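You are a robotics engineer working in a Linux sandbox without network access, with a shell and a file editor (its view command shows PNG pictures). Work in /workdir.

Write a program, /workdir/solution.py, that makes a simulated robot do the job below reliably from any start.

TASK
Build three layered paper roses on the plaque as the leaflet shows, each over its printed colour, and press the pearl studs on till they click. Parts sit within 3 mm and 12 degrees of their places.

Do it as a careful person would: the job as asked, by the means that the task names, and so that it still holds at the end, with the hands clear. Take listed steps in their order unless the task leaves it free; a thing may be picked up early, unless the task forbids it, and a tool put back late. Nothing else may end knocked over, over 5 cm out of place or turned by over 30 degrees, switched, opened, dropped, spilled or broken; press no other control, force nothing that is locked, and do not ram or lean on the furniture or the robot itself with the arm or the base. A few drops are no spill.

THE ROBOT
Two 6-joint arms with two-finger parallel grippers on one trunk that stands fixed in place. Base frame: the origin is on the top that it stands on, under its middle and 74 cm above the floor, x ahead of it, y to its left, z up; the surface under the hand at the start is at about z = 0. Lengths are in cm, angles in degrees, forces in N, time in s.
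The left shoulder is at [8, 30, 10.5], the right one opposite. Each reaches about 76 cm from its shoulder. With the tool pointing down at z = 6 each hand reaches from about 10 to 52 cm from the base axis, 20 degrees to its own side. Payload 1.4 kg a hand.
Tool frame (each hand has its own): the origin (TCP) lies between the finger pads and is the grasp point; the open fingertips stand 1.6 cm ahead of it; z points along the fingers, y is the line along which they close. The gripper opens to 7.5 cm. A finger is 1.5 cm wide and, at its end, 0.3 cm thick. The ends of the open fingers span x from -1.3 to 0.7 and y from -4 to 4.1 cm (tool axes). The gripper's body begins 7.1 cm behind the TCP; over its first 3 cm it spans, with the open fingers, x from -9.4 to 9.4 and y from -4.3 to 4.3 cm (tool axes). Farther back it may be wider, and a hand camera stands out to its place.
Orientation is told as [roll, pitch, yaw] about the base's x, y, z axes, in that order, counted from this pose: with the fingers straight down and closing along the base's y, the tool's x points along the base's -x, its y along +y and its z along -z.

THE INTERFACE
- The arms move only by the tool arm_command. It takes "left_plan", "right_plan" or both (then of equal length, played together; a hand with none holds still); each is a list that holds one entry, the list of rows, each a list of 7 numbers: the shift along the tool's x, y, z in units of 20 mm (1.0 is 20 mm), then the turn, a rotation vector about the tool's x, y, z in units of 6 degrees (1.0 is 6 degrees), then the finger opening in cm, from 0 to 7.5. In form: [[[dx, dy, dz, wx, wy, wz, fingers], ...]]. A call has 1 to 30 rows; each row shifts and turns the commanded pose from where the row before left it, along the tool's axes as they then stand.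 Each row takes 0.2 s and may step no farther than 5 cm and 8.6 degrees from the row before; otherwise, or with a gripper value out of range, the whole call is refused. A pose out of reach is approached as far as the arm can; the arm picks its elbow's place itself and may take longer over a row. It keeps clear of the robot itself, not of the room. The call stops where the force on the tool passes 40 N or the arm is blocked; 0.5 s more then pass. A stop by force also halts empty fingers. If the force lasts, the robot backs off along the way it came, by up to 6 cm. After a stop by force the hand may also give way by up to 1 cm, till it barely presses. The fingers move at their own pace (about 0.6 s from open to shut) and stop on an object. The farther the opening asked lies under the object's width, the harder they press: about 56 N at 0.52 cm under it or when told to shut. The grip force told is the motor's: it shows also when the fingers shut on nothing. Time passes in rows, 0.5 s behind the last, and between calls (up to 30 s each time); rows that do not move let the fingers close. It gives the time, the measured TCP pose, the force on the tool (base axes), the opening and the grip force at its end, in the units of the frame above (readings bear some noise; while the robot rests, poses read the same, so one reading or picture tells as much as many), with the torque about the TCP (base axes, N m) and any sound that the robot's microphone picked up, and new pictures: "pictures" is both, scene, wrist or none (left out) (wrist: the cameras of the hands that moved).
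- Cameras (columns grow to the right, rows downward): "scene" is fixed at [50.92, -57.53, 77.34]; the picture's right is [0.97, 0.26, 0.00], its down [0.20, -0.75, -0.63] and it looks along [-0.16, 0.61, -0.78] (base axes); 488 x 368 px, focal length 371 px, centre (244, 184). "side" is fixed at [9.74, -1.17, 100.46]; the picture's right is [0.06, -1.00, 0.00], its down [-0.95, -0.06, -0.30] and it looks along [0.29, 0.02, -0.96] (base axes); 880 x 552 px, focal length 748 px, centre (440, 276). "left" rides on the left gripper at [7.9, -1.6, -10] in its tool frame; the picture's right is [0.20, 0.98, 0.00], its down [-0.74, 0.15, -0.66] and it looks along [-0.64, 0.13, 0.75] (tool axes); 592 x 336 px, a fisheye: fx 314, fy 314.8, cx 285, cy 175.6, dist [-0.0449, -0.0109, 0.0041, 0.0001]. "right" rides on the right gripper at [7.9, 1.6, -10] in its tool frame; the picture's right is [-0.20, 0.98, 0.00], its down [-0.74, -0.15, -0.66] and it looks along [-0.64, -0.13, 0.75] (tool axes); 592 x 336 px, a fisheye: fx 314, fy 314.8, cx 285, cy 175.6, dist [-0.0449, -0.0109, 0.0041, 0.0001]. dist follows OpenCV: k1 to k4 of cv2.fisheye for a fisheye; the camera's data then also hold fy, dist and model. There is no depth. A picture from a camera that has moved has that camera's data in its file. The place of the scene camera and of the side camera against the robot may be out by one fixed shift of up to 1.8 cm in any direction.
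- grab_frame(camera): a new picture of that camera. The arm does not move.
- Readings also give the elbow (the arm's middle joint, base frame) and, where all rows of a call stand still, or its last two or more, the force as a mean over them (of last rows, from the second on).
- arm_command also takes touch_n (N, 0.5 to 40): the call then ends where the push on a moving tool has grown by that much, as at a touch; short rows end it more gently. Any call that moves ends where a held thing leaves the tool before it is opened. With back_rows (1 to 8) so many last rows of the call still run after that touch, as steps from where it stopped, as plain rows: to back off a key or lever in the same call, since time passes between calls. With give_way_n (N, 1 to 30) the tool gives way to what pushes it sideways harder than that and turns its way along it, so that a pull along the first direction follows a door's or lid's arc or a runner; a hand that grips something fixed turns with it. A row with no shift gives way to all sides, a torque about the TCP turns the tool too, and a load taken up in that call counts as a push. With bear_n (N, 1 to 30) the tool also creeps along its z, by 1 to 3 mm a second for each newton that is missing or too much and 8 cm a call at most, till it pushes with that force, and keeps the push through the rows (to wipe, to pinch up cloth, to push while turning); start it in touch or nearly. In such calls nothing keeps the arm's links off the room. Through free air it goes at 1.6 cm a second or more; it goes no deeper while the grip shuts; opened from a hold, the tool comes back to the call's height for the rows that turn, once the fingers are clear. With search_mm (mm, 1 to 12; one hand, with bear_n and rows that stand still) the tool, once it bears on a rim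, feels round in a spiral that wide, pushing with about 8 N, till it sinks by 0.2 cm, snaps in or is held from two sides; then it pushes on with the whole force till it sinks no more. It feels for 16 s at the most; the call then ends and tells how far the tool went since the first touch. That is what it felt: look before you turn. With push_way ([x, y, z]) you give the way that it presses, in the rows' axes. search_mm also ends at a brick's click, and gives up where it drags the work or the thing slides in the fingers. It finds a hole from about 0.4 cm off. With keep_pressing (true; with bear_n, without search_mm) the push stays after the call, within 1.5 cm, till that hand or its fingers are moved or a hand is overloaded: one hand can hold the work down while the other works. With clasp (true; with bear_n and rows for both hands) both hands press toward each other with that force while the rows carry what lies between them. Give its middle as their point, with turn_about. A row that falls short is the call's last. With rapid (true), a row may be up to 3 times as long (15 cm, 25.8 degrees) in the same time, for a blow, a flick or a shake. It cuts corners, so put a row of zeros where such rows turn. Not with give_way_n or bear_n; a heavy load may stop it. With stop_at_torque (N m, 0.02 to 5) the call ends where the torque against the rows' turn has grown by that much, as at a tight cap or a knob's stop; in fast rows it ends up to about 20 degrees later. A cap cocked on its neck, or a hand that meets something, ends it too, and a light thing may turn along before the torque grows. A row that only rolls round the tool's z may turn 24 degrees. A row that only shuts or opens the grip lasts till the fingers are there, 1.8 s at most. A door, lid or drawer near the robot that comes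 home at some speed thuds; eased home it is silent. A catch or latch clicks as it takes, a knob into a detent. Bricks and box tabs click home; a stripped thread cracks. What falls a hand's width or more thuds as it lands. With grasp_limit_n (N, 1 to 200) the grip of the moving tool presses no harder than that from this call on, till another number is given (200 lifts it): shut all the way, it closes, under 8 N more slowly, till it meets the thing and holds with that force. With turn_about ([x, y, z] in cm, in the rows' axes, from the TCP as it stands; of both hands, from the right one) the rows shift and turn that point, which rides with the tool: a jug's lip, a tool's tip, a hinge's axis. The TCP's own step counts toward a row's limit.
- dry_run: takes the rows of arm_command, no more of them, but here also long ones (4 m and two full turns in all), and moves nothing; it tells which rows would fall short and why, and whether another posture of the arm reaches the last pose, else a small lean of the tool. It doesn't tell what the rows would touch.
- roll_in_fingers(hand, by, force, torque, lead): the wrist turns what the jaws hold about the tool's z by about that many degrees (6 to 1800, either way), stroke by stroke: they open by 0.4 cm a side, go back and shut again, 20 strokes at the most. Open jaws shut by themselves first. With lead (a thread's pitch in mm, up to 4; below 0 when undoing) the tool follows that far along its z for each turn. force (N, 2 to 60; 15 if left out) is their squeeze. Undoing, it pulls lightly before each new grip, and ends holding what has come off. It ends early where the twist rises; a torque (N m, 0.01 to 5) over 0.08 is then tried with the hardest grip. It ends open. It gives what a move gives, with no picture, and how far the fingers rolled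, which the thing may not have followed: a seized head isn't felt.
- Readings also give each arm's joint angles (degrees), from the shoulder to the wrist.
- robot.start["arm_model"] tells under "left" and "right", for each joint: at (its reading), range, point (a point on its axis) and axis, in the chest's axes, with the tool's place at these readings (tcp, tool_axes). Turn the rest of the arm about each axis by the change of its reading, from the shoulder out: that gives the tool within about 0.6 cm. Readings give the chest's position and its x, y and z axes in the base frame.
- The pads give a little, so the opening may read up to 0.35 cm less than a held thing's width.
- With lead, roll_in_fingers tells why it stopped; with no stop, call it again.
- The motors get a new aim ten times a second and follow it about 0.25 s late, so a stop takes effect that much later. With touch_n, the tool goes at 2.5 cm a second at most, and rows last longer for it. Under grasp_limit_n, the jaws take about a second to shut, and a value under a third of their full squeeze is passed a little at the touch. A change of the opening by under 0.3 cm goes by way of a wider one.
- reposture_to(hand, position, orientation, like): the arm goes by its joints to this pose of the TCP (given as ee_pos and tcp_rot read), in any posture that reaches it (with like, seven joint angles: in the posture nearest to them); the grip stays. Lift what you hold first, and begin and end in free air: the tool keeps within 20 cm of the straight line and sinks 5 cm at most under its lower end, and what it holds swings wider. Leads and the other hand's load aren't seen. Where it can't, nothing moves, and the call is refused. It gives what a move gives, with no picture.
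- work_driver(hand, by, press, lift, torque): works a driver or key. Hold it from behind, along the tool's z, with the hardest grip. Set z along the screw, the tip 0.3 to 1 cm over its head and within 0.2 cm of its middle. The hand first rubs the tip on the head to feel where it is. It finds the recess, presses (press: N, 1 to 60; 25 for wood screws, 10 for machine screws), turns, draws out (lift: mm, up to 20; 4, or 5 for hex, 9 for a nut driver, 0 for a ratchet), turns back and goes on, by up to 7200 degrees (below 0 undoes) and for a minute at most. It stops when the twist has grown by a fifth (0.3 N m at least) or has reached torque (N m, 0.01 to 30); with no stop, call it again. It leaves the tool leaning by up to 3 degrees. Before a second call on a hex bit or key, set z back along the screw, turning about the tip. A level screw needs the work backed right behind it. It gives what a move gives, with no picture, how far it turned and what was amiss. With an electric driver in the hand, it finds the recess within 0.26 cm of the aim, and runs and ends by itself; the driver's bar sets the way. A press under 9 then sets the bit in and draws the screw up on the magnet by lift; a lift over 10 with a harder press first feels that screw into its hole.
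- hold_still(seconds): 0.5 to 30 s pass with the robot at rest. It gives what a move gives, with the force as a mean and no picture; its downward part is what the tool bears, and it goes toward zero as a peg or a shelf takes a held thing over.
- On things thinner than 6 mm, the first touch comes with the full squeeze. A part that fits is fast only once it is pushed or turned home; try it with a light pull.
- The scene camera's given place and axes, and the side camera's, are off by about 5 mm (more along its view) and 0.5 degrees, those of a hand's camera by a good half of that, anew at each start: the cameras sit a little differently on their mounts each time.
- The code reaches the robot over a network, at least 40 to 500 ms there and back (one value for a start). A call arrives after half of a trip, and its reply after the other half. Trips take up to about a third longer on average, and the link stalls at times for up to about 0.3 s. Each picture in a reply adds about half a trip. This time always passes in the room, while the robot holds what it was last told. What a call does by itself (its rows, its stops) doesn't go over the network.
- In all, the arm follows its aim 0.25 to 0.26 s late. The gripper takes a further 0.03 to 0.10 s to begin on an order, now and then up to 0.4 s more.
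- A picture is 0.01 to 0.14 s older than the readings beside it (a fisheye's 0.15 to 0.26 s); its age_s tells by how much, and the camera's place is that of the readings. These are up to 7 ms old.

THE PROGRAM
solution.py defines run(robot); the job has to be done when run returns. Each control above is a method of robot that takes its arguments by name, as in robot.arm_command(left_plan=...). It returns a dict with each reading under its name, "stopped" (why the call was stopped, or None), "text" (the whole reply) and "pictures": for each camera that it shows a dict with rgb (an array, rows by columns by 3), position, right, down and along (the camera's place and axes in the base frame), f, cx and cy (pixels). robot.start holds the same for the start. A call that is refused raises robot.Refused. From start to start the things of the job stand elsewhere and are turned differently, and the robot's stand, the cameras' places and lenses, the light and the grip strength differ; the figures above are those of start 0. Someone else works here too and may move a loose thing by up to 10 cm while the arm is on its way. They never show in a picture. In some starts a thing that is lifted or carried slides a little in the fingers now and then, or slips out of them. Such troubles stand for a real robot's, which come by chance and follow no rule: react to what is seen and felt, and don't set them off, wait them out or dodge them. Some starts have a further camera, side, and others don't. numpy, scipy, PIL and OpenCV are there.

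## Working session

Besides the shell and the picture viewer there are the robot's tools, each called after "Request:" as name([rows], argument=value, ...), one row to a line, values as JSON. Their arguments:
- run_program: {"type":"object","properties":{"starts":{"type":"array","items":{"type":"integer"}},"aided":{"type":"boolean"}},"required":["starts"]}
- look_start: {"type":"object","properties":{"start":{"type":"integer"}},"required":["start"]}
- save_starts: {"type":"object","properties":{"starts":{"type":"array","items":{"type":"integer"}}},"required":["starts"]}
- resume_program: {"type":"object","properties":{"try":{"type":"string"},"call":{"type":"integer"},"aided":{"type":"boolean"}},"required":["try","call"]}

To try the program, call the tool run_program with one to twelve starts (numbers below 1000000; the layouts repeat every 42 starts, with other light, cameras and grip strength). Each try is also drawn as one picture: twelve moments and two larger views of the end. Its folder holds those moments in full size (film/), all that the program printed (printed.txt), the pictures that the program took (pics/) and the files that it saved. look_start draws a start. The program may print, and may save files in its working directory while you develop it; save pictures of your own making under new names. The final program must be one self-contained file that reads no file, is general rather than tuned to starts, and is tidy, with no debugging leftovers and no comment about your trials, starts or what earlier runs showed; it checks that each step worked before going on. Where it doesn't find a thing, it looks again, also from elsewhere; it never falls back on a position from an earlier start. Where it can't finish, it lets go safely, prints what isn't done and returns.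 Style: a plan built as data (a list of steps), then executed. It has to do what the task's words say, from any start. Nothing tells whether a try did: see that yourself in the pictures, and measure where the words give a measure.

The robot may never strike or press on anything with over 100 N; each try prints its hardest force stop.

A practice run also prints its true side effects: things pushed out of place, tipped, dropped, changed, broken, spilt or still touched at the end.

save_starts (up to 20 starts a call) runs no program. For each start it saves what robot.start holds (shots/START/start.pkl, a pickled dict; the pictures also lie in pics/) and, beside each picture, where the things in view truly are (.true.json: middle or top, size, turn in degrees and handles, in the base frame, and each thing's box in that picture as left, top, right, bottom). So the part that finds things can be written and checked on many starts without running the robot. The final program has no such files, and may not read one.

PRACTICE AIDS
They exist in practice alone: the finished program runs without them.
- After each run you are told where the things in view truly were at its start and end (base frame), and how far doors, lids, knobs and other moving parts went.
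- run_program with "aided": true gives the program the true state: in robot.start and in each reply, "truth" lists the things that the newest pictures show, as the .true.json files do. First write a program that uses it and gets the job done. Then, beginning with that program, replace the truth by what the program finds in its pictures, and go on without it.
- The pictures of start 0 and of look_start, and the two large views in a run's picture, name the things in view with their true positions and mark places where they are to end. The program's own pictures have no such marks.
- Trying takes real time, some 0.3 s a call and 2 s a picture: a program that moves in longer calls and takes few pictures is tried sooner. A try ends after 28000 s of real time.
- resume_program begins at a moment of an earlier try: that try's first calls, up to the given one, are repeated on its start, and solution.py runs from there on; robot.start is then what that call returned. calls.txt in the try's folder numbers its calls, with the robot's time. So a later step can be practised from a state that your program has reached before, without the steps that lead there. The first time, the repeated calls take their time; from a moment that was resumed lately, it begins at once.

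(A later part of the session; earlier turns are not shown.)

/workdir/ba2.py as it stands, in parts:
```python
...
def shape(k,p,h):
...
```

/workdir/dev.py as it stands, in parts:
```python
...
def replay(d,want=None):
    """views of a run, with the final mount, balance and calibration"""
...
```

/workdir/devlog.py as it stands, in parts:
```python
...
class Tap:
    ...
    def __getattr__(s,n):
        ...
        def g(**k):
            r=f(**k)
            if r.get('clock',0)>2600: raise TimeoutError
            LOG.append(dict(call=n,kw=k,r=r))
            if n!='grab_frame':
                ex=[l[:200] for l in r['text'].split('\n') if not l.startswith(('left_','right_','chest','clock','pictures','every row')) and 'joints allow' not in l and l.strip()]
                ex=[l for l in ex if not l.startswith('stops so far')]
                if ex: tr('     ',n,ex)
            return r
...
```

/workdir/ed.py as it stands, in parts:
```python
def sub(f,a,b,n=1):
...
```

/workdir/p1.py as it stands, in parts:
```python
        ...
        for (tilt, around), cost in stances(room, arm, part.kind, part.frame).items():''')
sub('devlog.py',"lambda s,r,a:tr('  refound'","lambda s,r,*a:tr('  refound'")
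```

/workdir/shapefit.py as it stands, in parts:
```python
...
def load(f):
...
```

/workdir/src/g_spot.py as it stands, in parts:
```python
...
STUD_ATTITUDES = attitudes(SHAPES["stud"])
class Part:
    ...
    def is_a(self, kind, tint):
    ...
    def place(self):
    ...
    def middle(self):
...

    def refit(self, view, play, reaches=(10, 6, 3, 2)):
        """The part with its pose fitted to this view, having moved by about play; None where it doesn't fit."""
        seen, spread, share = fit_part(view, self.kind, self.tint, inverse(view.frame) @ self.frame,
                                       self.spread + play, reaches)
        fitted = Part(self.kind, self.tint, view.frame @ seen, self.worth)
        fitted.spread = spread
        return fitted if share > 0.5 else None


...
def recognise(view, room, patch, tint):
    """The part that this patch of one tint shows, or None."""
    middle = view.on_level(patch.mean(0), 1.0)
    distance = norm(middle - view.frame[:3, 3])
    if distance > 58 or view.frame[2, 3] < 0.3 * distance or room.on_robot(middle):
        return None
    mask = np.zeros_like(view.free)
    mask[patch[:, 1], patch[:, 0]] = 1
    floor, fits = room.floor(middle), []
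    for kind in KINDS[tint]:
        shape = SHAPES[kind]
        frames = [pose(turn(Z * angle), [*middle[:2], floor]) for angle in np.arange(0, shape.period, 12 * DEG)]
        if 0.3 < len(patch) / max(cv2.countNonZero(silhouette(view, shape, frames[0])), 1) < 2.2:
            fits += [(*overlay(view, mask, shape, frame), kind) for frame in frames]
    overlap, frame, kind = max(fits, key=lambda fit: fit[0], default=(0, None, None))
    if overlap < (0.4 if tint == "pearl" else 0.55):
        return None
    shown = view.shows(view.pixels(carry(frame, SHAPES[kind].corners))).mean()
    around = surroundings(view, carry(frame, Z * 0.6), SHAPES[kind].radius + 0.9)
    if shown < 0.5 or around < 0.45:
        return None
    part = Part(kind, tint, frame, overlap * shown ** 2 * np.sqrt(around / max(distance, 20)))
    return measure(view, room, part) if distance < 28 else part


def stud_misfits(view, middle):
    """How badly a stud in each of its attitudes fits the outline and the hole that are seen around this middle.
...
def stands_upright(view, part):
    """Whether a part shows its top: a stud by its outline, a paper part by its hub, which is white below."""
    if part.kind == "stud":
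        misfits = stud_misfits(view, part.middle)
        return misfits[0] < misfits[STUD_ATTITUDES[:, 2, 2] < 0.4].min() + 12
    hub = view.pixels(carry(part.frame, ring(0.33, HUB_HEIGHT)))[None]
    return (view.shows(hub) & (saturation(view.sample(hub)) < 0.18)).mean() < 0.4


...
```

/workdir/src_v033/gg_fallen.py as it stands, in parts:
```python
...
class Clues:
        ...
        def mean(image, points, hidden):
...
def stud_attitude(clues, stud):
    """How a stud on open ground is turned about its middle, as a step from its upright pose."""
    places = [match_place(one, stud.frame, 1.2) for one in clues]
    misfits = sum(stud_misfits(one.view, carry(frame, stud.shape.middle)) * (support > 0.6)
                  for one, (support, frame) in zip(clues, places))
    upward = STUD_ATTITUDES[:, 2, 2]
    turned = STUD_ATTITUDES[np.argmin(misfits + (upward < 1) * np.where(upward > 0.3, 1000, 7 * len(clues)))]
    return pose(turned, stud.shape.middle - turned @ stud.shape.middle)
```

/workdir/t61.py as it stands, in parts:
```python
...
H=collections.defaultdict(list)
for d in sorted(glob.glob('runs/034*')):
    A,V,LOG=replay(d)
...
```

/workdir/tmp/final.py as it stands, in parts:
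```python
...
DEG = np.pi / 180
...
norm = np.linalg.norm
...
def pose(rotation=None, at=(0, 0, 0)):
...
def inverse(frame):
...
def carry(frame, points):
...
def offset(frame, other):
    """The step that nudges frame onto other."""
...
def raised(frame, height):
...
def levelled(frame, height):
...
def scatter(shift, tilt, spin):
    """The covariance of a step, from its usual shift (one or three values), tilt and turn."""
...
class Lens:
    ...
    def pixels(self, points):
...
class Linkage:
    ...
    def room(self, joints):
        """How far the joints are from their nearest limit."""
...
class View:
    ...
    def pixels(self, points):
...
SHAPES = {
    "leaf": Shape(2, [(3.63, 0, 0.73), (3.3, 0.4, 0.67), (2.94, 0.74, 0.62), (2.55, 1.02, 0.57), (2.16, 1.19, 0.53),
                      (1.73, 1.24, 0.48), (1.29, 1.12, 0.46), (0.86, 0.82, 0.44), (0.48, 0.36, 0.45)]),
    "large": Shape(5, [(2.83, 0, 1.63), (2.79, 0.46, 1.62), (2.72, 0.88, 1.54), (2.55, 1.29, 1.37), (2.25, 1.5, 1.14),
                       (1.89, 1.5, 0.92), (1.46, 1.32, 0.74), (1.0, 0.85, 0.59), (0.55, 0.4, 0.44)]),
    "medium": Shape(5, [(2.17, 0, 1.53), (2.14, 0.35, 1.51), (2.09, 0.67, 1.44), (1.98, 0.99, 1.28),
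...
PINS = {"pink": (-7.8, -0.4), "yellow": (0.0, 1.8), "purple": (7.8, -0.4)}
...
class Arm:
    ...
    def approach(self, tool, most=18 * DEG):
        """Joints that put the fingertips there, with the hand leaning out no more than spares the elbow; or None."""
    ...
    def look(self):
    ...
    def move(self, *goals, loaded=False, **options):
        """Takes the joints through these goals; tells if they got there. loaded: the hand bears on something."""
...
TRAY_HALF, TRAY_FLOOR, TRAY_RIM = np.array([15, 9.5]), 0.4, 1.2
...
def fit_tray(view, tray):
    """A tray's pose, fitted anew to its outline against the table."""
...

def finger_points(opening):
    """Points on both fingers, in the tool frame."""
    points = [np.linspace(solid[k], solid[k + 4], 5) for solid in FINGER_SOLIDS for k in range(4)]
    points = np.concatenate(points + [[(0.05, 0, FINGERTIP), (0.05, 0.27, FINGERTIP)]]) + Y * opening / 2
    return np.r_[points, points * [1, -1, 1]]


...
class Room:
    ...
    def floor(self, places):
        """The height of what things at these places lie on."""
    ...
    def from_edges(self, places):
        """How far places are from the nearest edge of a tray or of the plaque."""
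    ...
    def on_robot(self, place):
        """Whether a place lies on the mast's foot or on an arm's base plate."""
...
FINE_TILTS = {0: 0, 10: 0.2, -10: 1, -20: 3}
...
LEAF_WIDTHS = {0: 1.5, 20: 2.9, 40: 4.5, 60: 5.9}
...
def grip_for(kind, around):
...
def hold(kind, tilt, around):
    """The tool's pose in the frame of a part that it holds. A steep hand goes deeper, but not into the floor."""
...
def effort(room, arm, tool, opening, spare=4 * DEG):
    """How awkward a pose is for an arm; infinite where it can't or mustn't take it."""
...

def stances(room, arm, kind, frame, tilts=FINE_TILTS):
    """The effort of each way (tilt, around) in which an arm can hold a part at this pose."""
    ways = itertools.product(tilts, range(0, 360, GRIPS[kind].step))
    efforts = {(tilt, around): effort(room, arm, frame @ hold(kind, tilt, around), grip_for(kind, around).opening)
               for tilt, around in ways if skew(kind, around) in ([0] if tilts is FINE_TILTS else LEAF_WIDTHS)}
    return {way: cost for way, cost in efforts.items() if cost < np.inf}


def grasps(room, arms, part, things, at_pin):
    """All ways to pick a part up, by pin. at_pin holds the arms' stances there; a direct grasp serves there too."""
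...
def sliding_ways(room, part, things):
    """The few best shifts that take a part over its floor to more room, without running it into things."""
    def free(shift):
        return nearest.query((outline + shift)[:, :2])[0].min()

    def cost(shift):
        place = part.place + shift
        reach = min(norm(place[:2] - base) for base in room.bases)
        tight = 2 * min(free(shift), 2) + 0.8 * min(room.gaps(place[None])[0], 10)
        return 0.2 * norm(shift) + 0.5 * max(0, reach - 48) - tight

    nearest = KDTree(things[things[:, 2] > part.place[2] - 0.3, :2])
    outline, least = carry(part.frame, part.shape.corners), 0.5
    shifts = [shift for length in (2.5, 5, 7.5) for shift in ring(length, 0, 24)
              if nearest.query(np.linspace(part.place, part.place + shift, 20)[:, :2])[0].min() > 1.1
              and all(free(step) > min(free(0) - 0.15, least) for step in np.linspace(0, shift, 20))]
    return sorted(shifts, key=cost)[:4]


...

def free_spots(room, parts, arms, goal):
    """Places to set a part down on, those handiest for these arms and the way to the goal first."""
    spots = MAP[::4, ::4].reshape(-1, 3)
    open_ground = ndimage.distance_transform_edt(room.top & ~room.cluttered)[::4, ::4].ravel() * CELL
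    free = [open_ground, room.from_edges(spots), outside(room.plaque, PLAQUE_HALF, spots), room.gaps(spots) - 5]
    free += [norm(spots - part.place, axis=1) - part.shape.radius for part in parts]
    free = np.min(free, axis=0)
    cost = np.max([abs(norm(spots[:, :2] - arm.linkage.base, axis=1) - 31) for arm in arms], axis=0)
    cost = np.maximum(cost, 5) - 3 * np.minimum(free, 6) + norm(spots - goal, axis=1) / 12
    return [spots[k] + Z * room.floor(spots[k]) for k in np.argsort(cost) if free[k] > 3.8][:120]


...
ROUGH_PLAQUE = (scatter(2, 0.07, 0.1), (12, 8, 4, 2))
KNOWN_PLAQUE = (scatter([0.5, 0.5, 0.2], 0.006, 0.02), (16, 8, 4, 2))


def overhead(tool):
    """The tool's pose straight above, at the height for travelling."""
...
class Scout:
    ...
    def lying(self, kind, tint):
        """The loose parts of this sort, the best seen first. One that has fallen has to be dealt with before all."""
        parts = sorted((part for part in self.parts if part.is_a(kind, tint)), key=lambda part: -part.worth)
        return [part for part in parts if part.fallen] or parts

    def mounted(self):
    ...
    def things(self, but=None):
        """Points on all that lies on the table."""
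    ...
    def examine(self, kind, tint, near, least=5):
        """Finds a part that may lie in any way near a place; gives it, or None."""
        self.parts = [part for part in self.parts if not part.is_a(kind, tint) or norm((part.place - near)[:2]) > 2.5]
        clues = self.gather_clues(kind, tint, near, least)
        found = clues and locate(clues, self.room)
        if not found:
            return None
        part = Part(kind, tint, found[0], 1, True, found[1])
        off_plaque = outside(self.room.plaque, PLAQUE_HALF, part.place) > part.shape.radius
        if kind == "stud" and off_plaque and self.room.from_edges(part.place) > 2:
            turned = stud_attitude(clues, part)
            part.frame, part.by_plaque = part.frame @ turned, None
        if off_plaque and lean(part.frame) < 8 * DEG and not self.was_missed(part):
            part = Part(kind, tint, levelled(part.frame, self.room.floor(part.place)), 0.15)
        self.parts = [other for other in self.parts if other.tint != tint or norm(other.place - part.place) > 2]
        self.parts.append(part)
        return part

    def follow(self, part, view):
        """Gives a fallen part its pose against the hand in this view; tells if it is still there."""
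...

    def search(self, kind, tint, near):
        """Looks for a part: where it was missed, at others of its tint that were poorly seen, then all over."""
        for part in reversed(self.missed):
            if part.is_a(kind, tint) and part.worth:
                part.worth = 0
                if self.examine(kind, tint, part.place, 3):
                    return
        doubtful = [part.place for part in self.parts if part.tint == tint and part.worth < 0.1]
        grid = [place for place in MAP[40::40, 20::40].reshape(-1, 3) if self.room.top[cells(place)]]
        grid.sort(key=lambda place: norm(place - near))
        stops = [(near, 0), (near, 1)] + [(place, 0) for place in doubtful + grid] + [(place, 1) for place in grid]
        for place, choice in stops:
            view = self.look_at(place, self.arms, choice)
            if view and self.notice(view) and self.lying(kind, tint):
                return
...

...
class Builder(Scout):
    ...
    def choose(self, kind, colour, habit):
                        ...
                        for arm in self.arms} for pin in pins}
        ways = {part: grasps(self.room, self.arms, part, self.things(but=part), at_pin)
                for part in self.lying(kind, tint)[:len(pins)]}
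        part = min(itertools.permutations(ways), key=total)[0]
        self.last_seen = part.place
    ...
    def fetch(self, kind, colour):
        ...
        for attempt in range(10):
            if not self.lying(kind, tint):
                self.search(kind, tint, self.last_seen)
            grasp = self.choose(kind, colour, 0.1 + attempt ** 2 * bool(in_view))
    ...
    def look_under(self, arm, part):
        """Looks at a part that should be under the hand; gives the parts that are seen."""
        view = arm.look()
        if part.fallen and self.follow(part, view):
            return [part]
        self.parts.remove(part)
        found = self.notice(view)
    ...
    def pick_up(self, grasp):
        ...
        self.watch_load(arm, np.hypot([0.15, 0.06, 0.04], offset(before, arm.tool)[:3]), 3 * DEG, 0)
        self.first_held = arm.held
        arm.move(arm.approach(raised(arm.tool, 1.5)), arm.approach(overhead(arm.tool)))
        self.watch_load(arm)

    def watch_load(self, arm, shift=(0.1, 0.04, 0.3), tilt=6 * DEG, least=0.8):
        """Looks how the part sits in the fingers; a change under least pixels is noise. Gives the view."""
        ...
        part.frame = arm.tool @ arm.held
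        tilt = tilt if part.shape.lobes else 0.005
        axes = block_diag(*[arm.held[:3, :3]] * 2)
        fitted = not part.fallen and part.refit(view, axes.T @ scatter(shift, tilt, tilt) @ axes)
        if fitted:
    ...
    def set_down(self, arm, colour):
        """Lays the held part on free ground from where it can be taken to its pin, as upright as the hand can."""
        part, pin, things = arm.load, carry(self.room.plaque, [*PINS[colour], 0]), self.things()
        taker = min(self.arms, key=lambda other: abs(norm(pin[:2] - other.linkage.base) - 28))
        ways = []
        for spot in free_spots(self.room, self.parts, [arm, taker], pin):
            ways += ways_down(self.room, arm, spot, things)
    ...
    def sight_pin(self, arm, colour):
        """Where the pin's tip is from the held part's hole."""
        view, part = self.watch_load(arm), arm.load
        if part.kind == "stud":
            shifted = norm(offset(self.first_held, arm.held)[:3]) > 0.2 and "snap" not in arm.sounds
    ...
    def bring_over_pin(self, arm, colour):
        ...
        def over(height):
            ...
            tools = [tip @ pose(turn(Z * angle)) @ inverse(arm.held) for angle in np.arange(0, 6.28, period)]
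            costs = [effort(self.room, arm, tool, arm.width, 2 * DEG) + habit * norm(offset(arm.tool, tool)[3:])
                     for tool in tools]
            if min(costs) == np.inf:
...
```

View /workdir/tmp/m.png

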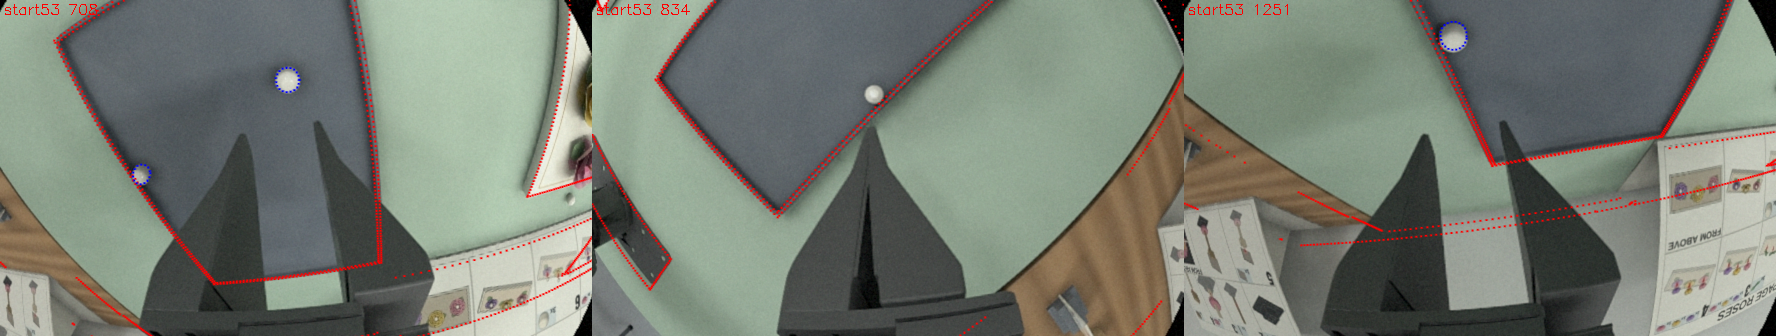

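```bash
cd /workdir && cp -r src src_v034 && cat > tmp/p.py <<'EOF'
import sys; sys.path.insert(0,'/workdir')
from ed import sub
G='src/g_spot.py';GG='src/gg_fallen.py'
sub('f','''def finger_points(opening):''','''def clear_of(tray, stud):
    """A tray's pose, shifted if need be so that its rim no more than touches a stud at this place."""
    local = carry(inverse(tray), stud)[:2]
    beyond = abs(local) - TRAY_HALF
    shift = np.maximum(beyond + 1.1, 0) if beyond.max() < 0 else np.minimum(beyond - 0.6, 0) * (beyond == beyond.max())
    return tray @ pose(at=[*np.sign(local) * shift, 0])


def finger_points(opening):''')
sub('i','''        ways = {part: grasps(self.room, self.arms, part, self.things(but=part), at_pin)
                for part in self.lying(kind, tint)[:len(pins)]}
''','''        ways = {}
        for part in self.lying(kind, tint)[:len(pins)]:
            if kind == "stud":
                self.room.trays = [clear_of(tray, part.middle) for tray in self.room.trays]
            ways[part] = grasps(self.room, self.arms, part, self.things(but=part), at_pin)
''')
sub(G,'''    def refit(self, view, play, reaches=(10, 6, 3, 2)):
        """The part with its pose fitted to this view, having moved by about play; None where it doesn't fit."""''',
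'''    def refit(self, view, play, reaches=(10, 6, 3, 2), enough=0.5):
        """The part with its pose fitted to this view, having moved by about play; None unless enough of it fits."""''')
sub(G,'share > 0.5 else None','share > enough else None')
sub(G,'''0.3 * distance or room.on_robot(middle):''','''0.3 * distance or middle[0] < 2 or room.on_robot(middle):''')
sub(G,'''    """Whether a part shows its top: a stud by its outline, a paper part by its hub, which is white below."""
    if part.kind == "stud":
        misfits = stud_misfits(view, part.middle)
        return misfits[0] < misfits[STUD_ATTITUDES[:, 2, 2] < 0.4].min() + 12
''','''    """Whether a part may show its top: a stud by its outline, a paper part by its hub, which is white below."""
    if part.kind == "stud":
        misfits, near = stud_misfits(view, part.middle), norm(part.middle - view.frame[:3, 3]) < 22
        doubt = 14 if part.place[2] > TRAY_FLOOR / 2 else 19
        return not near or misfits[0] < misfits[STUD_ATTITUDES[:, 2, 2] < 0.4].min() + doubt
''')
sub(GG,'''    """How a stud on open ground is turned about its middle, as a step from its upright pose."""''',
'''    """How a stud on open ground is turned about its middle, as a step from its upright pose; none where in doubt."""''')
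sub(GG,'7 * len(clues)','13 * len(clues)')
sub('h','''def stances(''','''def blindness(room, tool):
    """The cost of looking along the plaque from its middle pin, where neither of its ends is well in view."""
    by_plaque = inverse(room.plaque) @ tool
    return 12 * max(0, abs(by_plaque[0, 0]) - 0.7) * (norm(by_plaque[:2, 3] - PINS["yellow"]) < 2)


def stances(''')
sub('h','''    efforts = {(tilt, around): effort(room, arm, frame @ hold(kind, tilt, around), grip_for(kind, around).opening)
               for tilt, around in ways if skew(kind, around) in ([0] if tilts is FINE_TILTS else LEAF_WIDTHS)}
''','''    tools = {(tilt, around): frame @ hold(kind, tilt, around)
             for tilt, around in ways if skew(kind, around) in ([0] if tilts is FINE_TILTS else LEAF_WIDTHS)}
    efforts = {way: effort(room, arm, tool, grip_for(kind, way[1]).opening) + blindness(room, tool) * (kind != "leaf")
               for way, tool in tools.items()}
''')
sub('i','''            costs = [effort(self.room, arm, tool, arm.width, 2 * DEG) + habit * norm(offset(arm.tool, tool)[3:])
                     for tool in tools]''','''            costs = [effort(self.room, arm, tool, arm.width, 2 * DEG) + blindness(self.room, tool)
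                     + habit * norm(offset(arm.tool, tool)[3:]) for tool in tools]''')
sub('h','''    """The few best shifts that take a part over its floor to more room, without running it into things."""''',
'''    """The few best shifts that take a part to more room, past other things; short ones on a tray, which may follow."""''')
sub('h','''    shifts = [shift for length in (2.5, 5, 7.5) for shift''','''    lengths = (2.5,) if room.floor(part.place) else (2.5, 5, 7.5)
    shifts = [shift for length in lengths for shift''')
sub('h','''def free_spots(room, parts, arms, goal):
    """Places to set a part down on, those handiest for these arms and the way to the goal first."""''',
'''def free_spots(room, parts, arms, goal, on_tray):
    """Places to set a part down on, those handiest for these arms and the goal first. on_tray favours the trays."""''')
sub('h','''+ norm(spots - goal, axis=1) / 12
''','''+ norm(spots - goal, axis=1) / 12
    cost -= on_tray * (room.floor(spots) > 0)
''')
sub('i','''        """Lays the held part on free ground from where it can be taken to its pin, as upright as the hand can."""
''','''        """Lays the held part on free ground from where it can be taken to its pin, as upright as the hand can.

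        A fallen stud goes on a dark tray, against which it shows whether it stands.
        """
''')
sub('i','''        ways = []
        for spot in free_spots(self.room, self.parts, [arm, taker], pin):''','''        ways, on_tray = [], 15 * (part.kind == "stud" and part.fallen)
        for spot in free_spots(self.room, self.parts + self.missed, [arm] if on_tray else [arm, taker], pin, on_tray):''')
sub('i','''        return [part for part in parts if part.fallen] or parts
''','''        return [part for part in parts if part.fallen] or [part for part in parts if part.worth > WELL_SEEN] or parts
''')
sub('i','''KNOWN_PLAQUE = (scatter([0.5, 0.5, 0.2], 0.006, 0.02), (16, 8, 4, 2))
''','''KNOWN_PLAQUE = (scatter([0.5, 0.5, 0.2], 0.006, 0.02), (16, 8, 4, 2))
WELL_SEEN = 0.1  # a sighting that is worth less may be of something else
''')
sub('i','''    def search(self, kind, tint, near):
        """Looks for a part: where it was missed, at others of its tint that were poorly seen, then all over."""
        for part in reversed(self.missed):
            if part.is_a(kind, tint) and part.worth:
                part.worth = 0
                if self.examine(kind, tint, part.place, 3):
                    return
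        doubtful = [part.place for part in self.parts if part.tint == tint and part.worth < 0.1]
''','''    def look_again(self, kind, tint, least):
        """Examines, once each, the places where a sighting of at least this worth was missed; tells if it found one."""
        for part in reversed(self.missed):
            if part.is_a(kind, tint) and part.worth > least:
                part.worth = 0
                if self.examine(kind, tint, part.place, 3):
                    return True
        return False

    def search(self, kind, tint, near):
        """Looks for a part: where it was missed, at others of its tint that were poorly seen, then all over."""
        if self.look_again(kind, tint, WELL_SEEN) or self.lying(kind, tint) or self.look_again(kind, tint, 0.06):
            return
        doubtful = [part.place for part in self.parts if part.tint == tint and part.worth < WELL_SEEN]
''')
sub('i','''            if not self.lying(kind, tint):
                self.search''','''            if not any(part.worth > WELL_SEEN for part in self.lying(kind, tint)):
                self.search''')
sub('i','''        if kind == "stud" and off_plaque and self.room.from_edges(part.place) > 2:
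            turned = stud_attitude(clues, part)
            part.frame, part.by_plaque = part.frame @ turned, None
''','''        if kind == "stud" and off_plaque:
            turned = stud_attitude(clues, part) if self.room.from_edges(part.place) > 2 else pose()
            part.frame, part.by_plaque = levelled(part.frame, self.room.floor(part.place)) @ turned, None
''')
sub('i','''        tilt = tilt if part.shape.lobes else 0.005
''','''        tilt, enough = (tilt, 0.5) if part.shape.lobes else (0.005, 0.72)
''')
sub('i','''scatter(shift, tilt, tilt) @ axes)''','''scatter(shift, tilt, tilt) @ axes, enough=enough)''')
sub('i','''        self.first_held = arm.held
        arm.move(arm.approach(raised(arm.tool, 1.5)), arm.approach(overhead(arm.tool)))
        self.watch_load(arm)
''','''        arm.move(arm.approach(raised(arm.tool, 1.5)), arm.approach(overhead(arm.tool)))
        self.watch_load(arm)
        self.first_held = arm.held
''')
sub('i','''        view, part = self.watch_load(arm), arm.load
''','''        view = self.watch_load(arm, least=0.8 if arm.load.shape.lobes else 2.5)
        part = arm.load
''')
sub('i','''        view = arm.look()
        if part.fallen and self.follow(part, view):
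''','''        view = arm.look()
        if part.fallen and self.follow(part, view):
            self.room.trays = [fit_tray(view, tray) for tray in self.room.trays]
''')
sub('devlog.py',"if n!='grab_frame':","if n not in('grab_frame','dry_run'):")
EOF
python tmp/p.py; cat src/*.py > tmp/final.py; awk 'length>120{print FILENAME": "FNR": "length}' src/*.py; python tmp/names.py tmp/final.py | grep -v "unused local"; timeout 200 python t59.py 0 6 2>&1 | tail -8 | cut -c1-150
cat > t62.py <<'EOF'
from dev import *
R=[];Q=[]
for d in sorted(glob.glob('runs/034*')):
    A,V,LOG=replay(d,lambda n:n>690)
    for v in V:
        for (k,t,G),(_,_,e,sp,re,q) in zip(v.log.get('fits',[]),v.log.get('fitargs',[])):
            if k=='stud' and len(re)==5 and q>.5:
                F=v.frame@G;m=stud_misfits(v,carry(F,SHAPES[k].middle));dm=m[0]-m[STUD_ATTITUDES[:,2,2]<.4].min()
                if dm>13: R.append('%s/%d:%.0f@%.1f'%(d[-2:],v.n,dm,norm(carry(G,SHAPES[k].middle))))
            if k=='stud' and 'psd' in v.log and q>.72: Q.append(norm(v.lens.pixels(carry(G,SHAPES[k].corners))-v.lens.pixels(carry(e,SHAPES[k].corners)),axis=1).mean())
print(*R);print(len(Q),np.sort(Q)[-15:].round(1))
EOF
python t62.py;  sed -n '/MOUNT stud purple/,$p' runs/034_start64/trace.txt | grep -v " rim \|dry_run\|held\|tip" | sed 's/array//; s/  */ /g; s/stud pearl//' | cut -c1-110 | head -40
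```

```text
unused []
0 stud 151 (array([ 0.013, -0.052, -0.09 ]), 0, False) 2s True right 11.0 rel -10 [ 4. 47. 57. 62.  0. -3.] None 2s Traceback (most recent call last):
  File "/workdir/t59.py", line 16, in <module>
    W=[min(ways_down(b.room,arm,sp,b.things()),key=lambda w:w[0]) for sp in free_spots(b.room,[],[arm],c)[:6]];print([(round(w[0],1),round(lean(w[1]@a
                                                                            ~~~~~~~~~~^^^^^^^^^^^^^^^^^^^
TypeError: free_spots() missing 1 required positional argument: 'on_tray'
40/1019:16@20.4 53/772:44@18.2 53/1371:13@19.3 56/915:48@19.6 56/964:29@19.4 56/1013:32@19.9 58/817:23@23.3 64/1079:22@19.5 64/1174:42@19.4 65/1156:41@19.7 65/1272:28@19.5 65/1360:16@28.4 65/1449:21@19.7 65/1513:17@28.3 65/1580:22@19.4 68/809:31@24.0 68/809:15@26.3 68/1158:42@19.4 68/1257:19@21.4 68/1498:20@20.1 68/1630:20@19.7 68/1630:23@23.8 68/1702:19@19.7 68/1702:16@21.0 68/1764:18@20.6
347 [1.6 1.6 1.6 1.6 1.7 1.8 1.8 2.  2.1 2.1 2.1 2.2 2.2 2.4 2.5]
#934 MOUNT stud purple
#985 search  [ -0.10 -27.51 0.00]
#998 clues ['0.63', '0.59', '0.60']
#998 EXAMINE  [ -0.10 -27.51 0.00] -> None None
#1014 clues ['0.00', '0.44', '0.47']
#1014 EXAMINE  [ 56.22 -23.74 0.00] -> None None
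#1023 !! travel the left arm has no way there
#1023 search  [ -0.10 -27.51 0.00]
#1040 clues ['0.75', '0.53', '0.54', '0.57']
#1040 EXAMINE  [ 18.07 -41.52 0.00] -> (([ 18.63, -42.11, 0.71]), 76, True, False) None
#1045 choose right cost 20.9 tilt 86 spin 13 direct 0 1.5 [ 19.27 -42.36 0.54] lean 76
#1049 follow 0.97 False [ 18.13 -40.91 0.71]
#1050 choose right cost 22.0 tilt 86 spin 12 direct 0 1.5 [ 18.77 -41.16 0.54] lean 76
#1052 follow 0.87 False [ 18.08 -40.81 0.71]
#1053 down [ 0.12 -0.03 -0.01] 129
#1056 down [-0.04 -0.07 0.04] 129
#1057 down [-0.03 -0.08 0.03] 129
#1074 set down [19.64 -7.54 -0.00] tool lean 38 part lean 53 [ 81.00 25.00 97.00 83.00 -27.00 28.00] None
#1075 choose right cost 0.0 tilt 0 spin -1 direct 1 1.4 [19.64 -7.54 -0.00] lean 0
#1079 search  [19.64 -7.54 -0.00]
#1103 clues ['0.73', '0.97P', '0.94', '0.92P', '0.94', '0.92']
#1103 EXAMINE  [19.64 -7.54 -0.00] -> (([21.62, -9.39, 0.93]), 142, True, False) None
#1104 choose right cost 41.8 tilt -55 spin -76 direct 0 1.5 [21.63 -8.95 1.49] lean 142
#1108 follow 0.92 False [21.62 -9.44 0.93]
#1109 choose right cost 41.8 tilt -55 spin -75 direct 0 1.5 [21.63 -9.00 1.49] lean 142
#1111 follow 0.78 False [21.72 -9.59 0.93]
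#1113 down [ 0.20 0.07 0.05] 129
#1117 down [ 0.16 0.05 -0.26] 129
#1120 down [ 0.20 0.01 -0.32] 129
#1121 !! pick_up the fingers don't get down to it
#1123 search  [21.63 -9.00 1.49]
#1139 clues ['0.94P', '0.94P', '0.91P', '0.91']
#1139 EXAMINE  [21.73 -9.15 1.49] -> (([21.63, -9.40, 1.01]), 133, True, False) None
#1140 choose right cost 38.3 tilt -57 spin -84 direct 0 1.5 [21.71 -8.89 1.50] lean 133
#1144 follow 0.93 False [21.78 -9.50 1.01]
#1145 choose right cost 38.2 tilt -57 spin -83 direct 0 1.5 [21.86 -8.99 1.50] lean 133
#1147 follow 0.83 False [21.73 -9.60 1.01]
#1148 down [-0.09 -0.15 -0.02] 134
#1150 down [ 0.03 0.00 -0.07] 134
#1151 down [-0.01 -0.03 -0.10] 134
```

```bash
cd /workdir && sed -i 's/view.frame\[:3, 3\]) < 22$/view.frame[:3, 3]) < 21/' src/g_spot.py && sed -i 's/lobes else 2.5)/lobes else 3.2)/' src/i_build.py && grep -n "< 21$\|else 3.2" src/*.py && sed -i 's/\[arm\],c)/[arm],c,15)/' t59.py && timeout 200 python t59.py 0 6 2>&1 | tail -8 | cut -c1-190 && cat src/*.py devlog.py > solution.py && python -c "import solution"
```

```text
src/g_spot.py:136:        misfits, near = stud_misfits(view, part.middle), norm(part.middle - view.frame[:3, 3]) < 21
src/i_build.py:452:        view = self.watch_load(arm, least=0.8 if arm.load.shape.lobes else 3.2)
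0 stud 151 (array([ 0.013, -0.052, -0.09 ]), 0, False) 2s True right 11.0 rel -10 [ 4. 47. 57. 62.  0. -3.] None 1s [(np.float64(0.0), 0), (np.float64(0.0), 0), (np.float64(0.0), 0), (np.flo
6 stud 93 (array([0.142, 0.314, 0.01 ]), 77, True) 2s True left 5.0 rel -55 [-74.  43.  73.  67.  23. -76.] None 2s [(np.float64(6.3), 13), (np.float64(6.3), 13), (np.float64(5.9), 13), (np.
```

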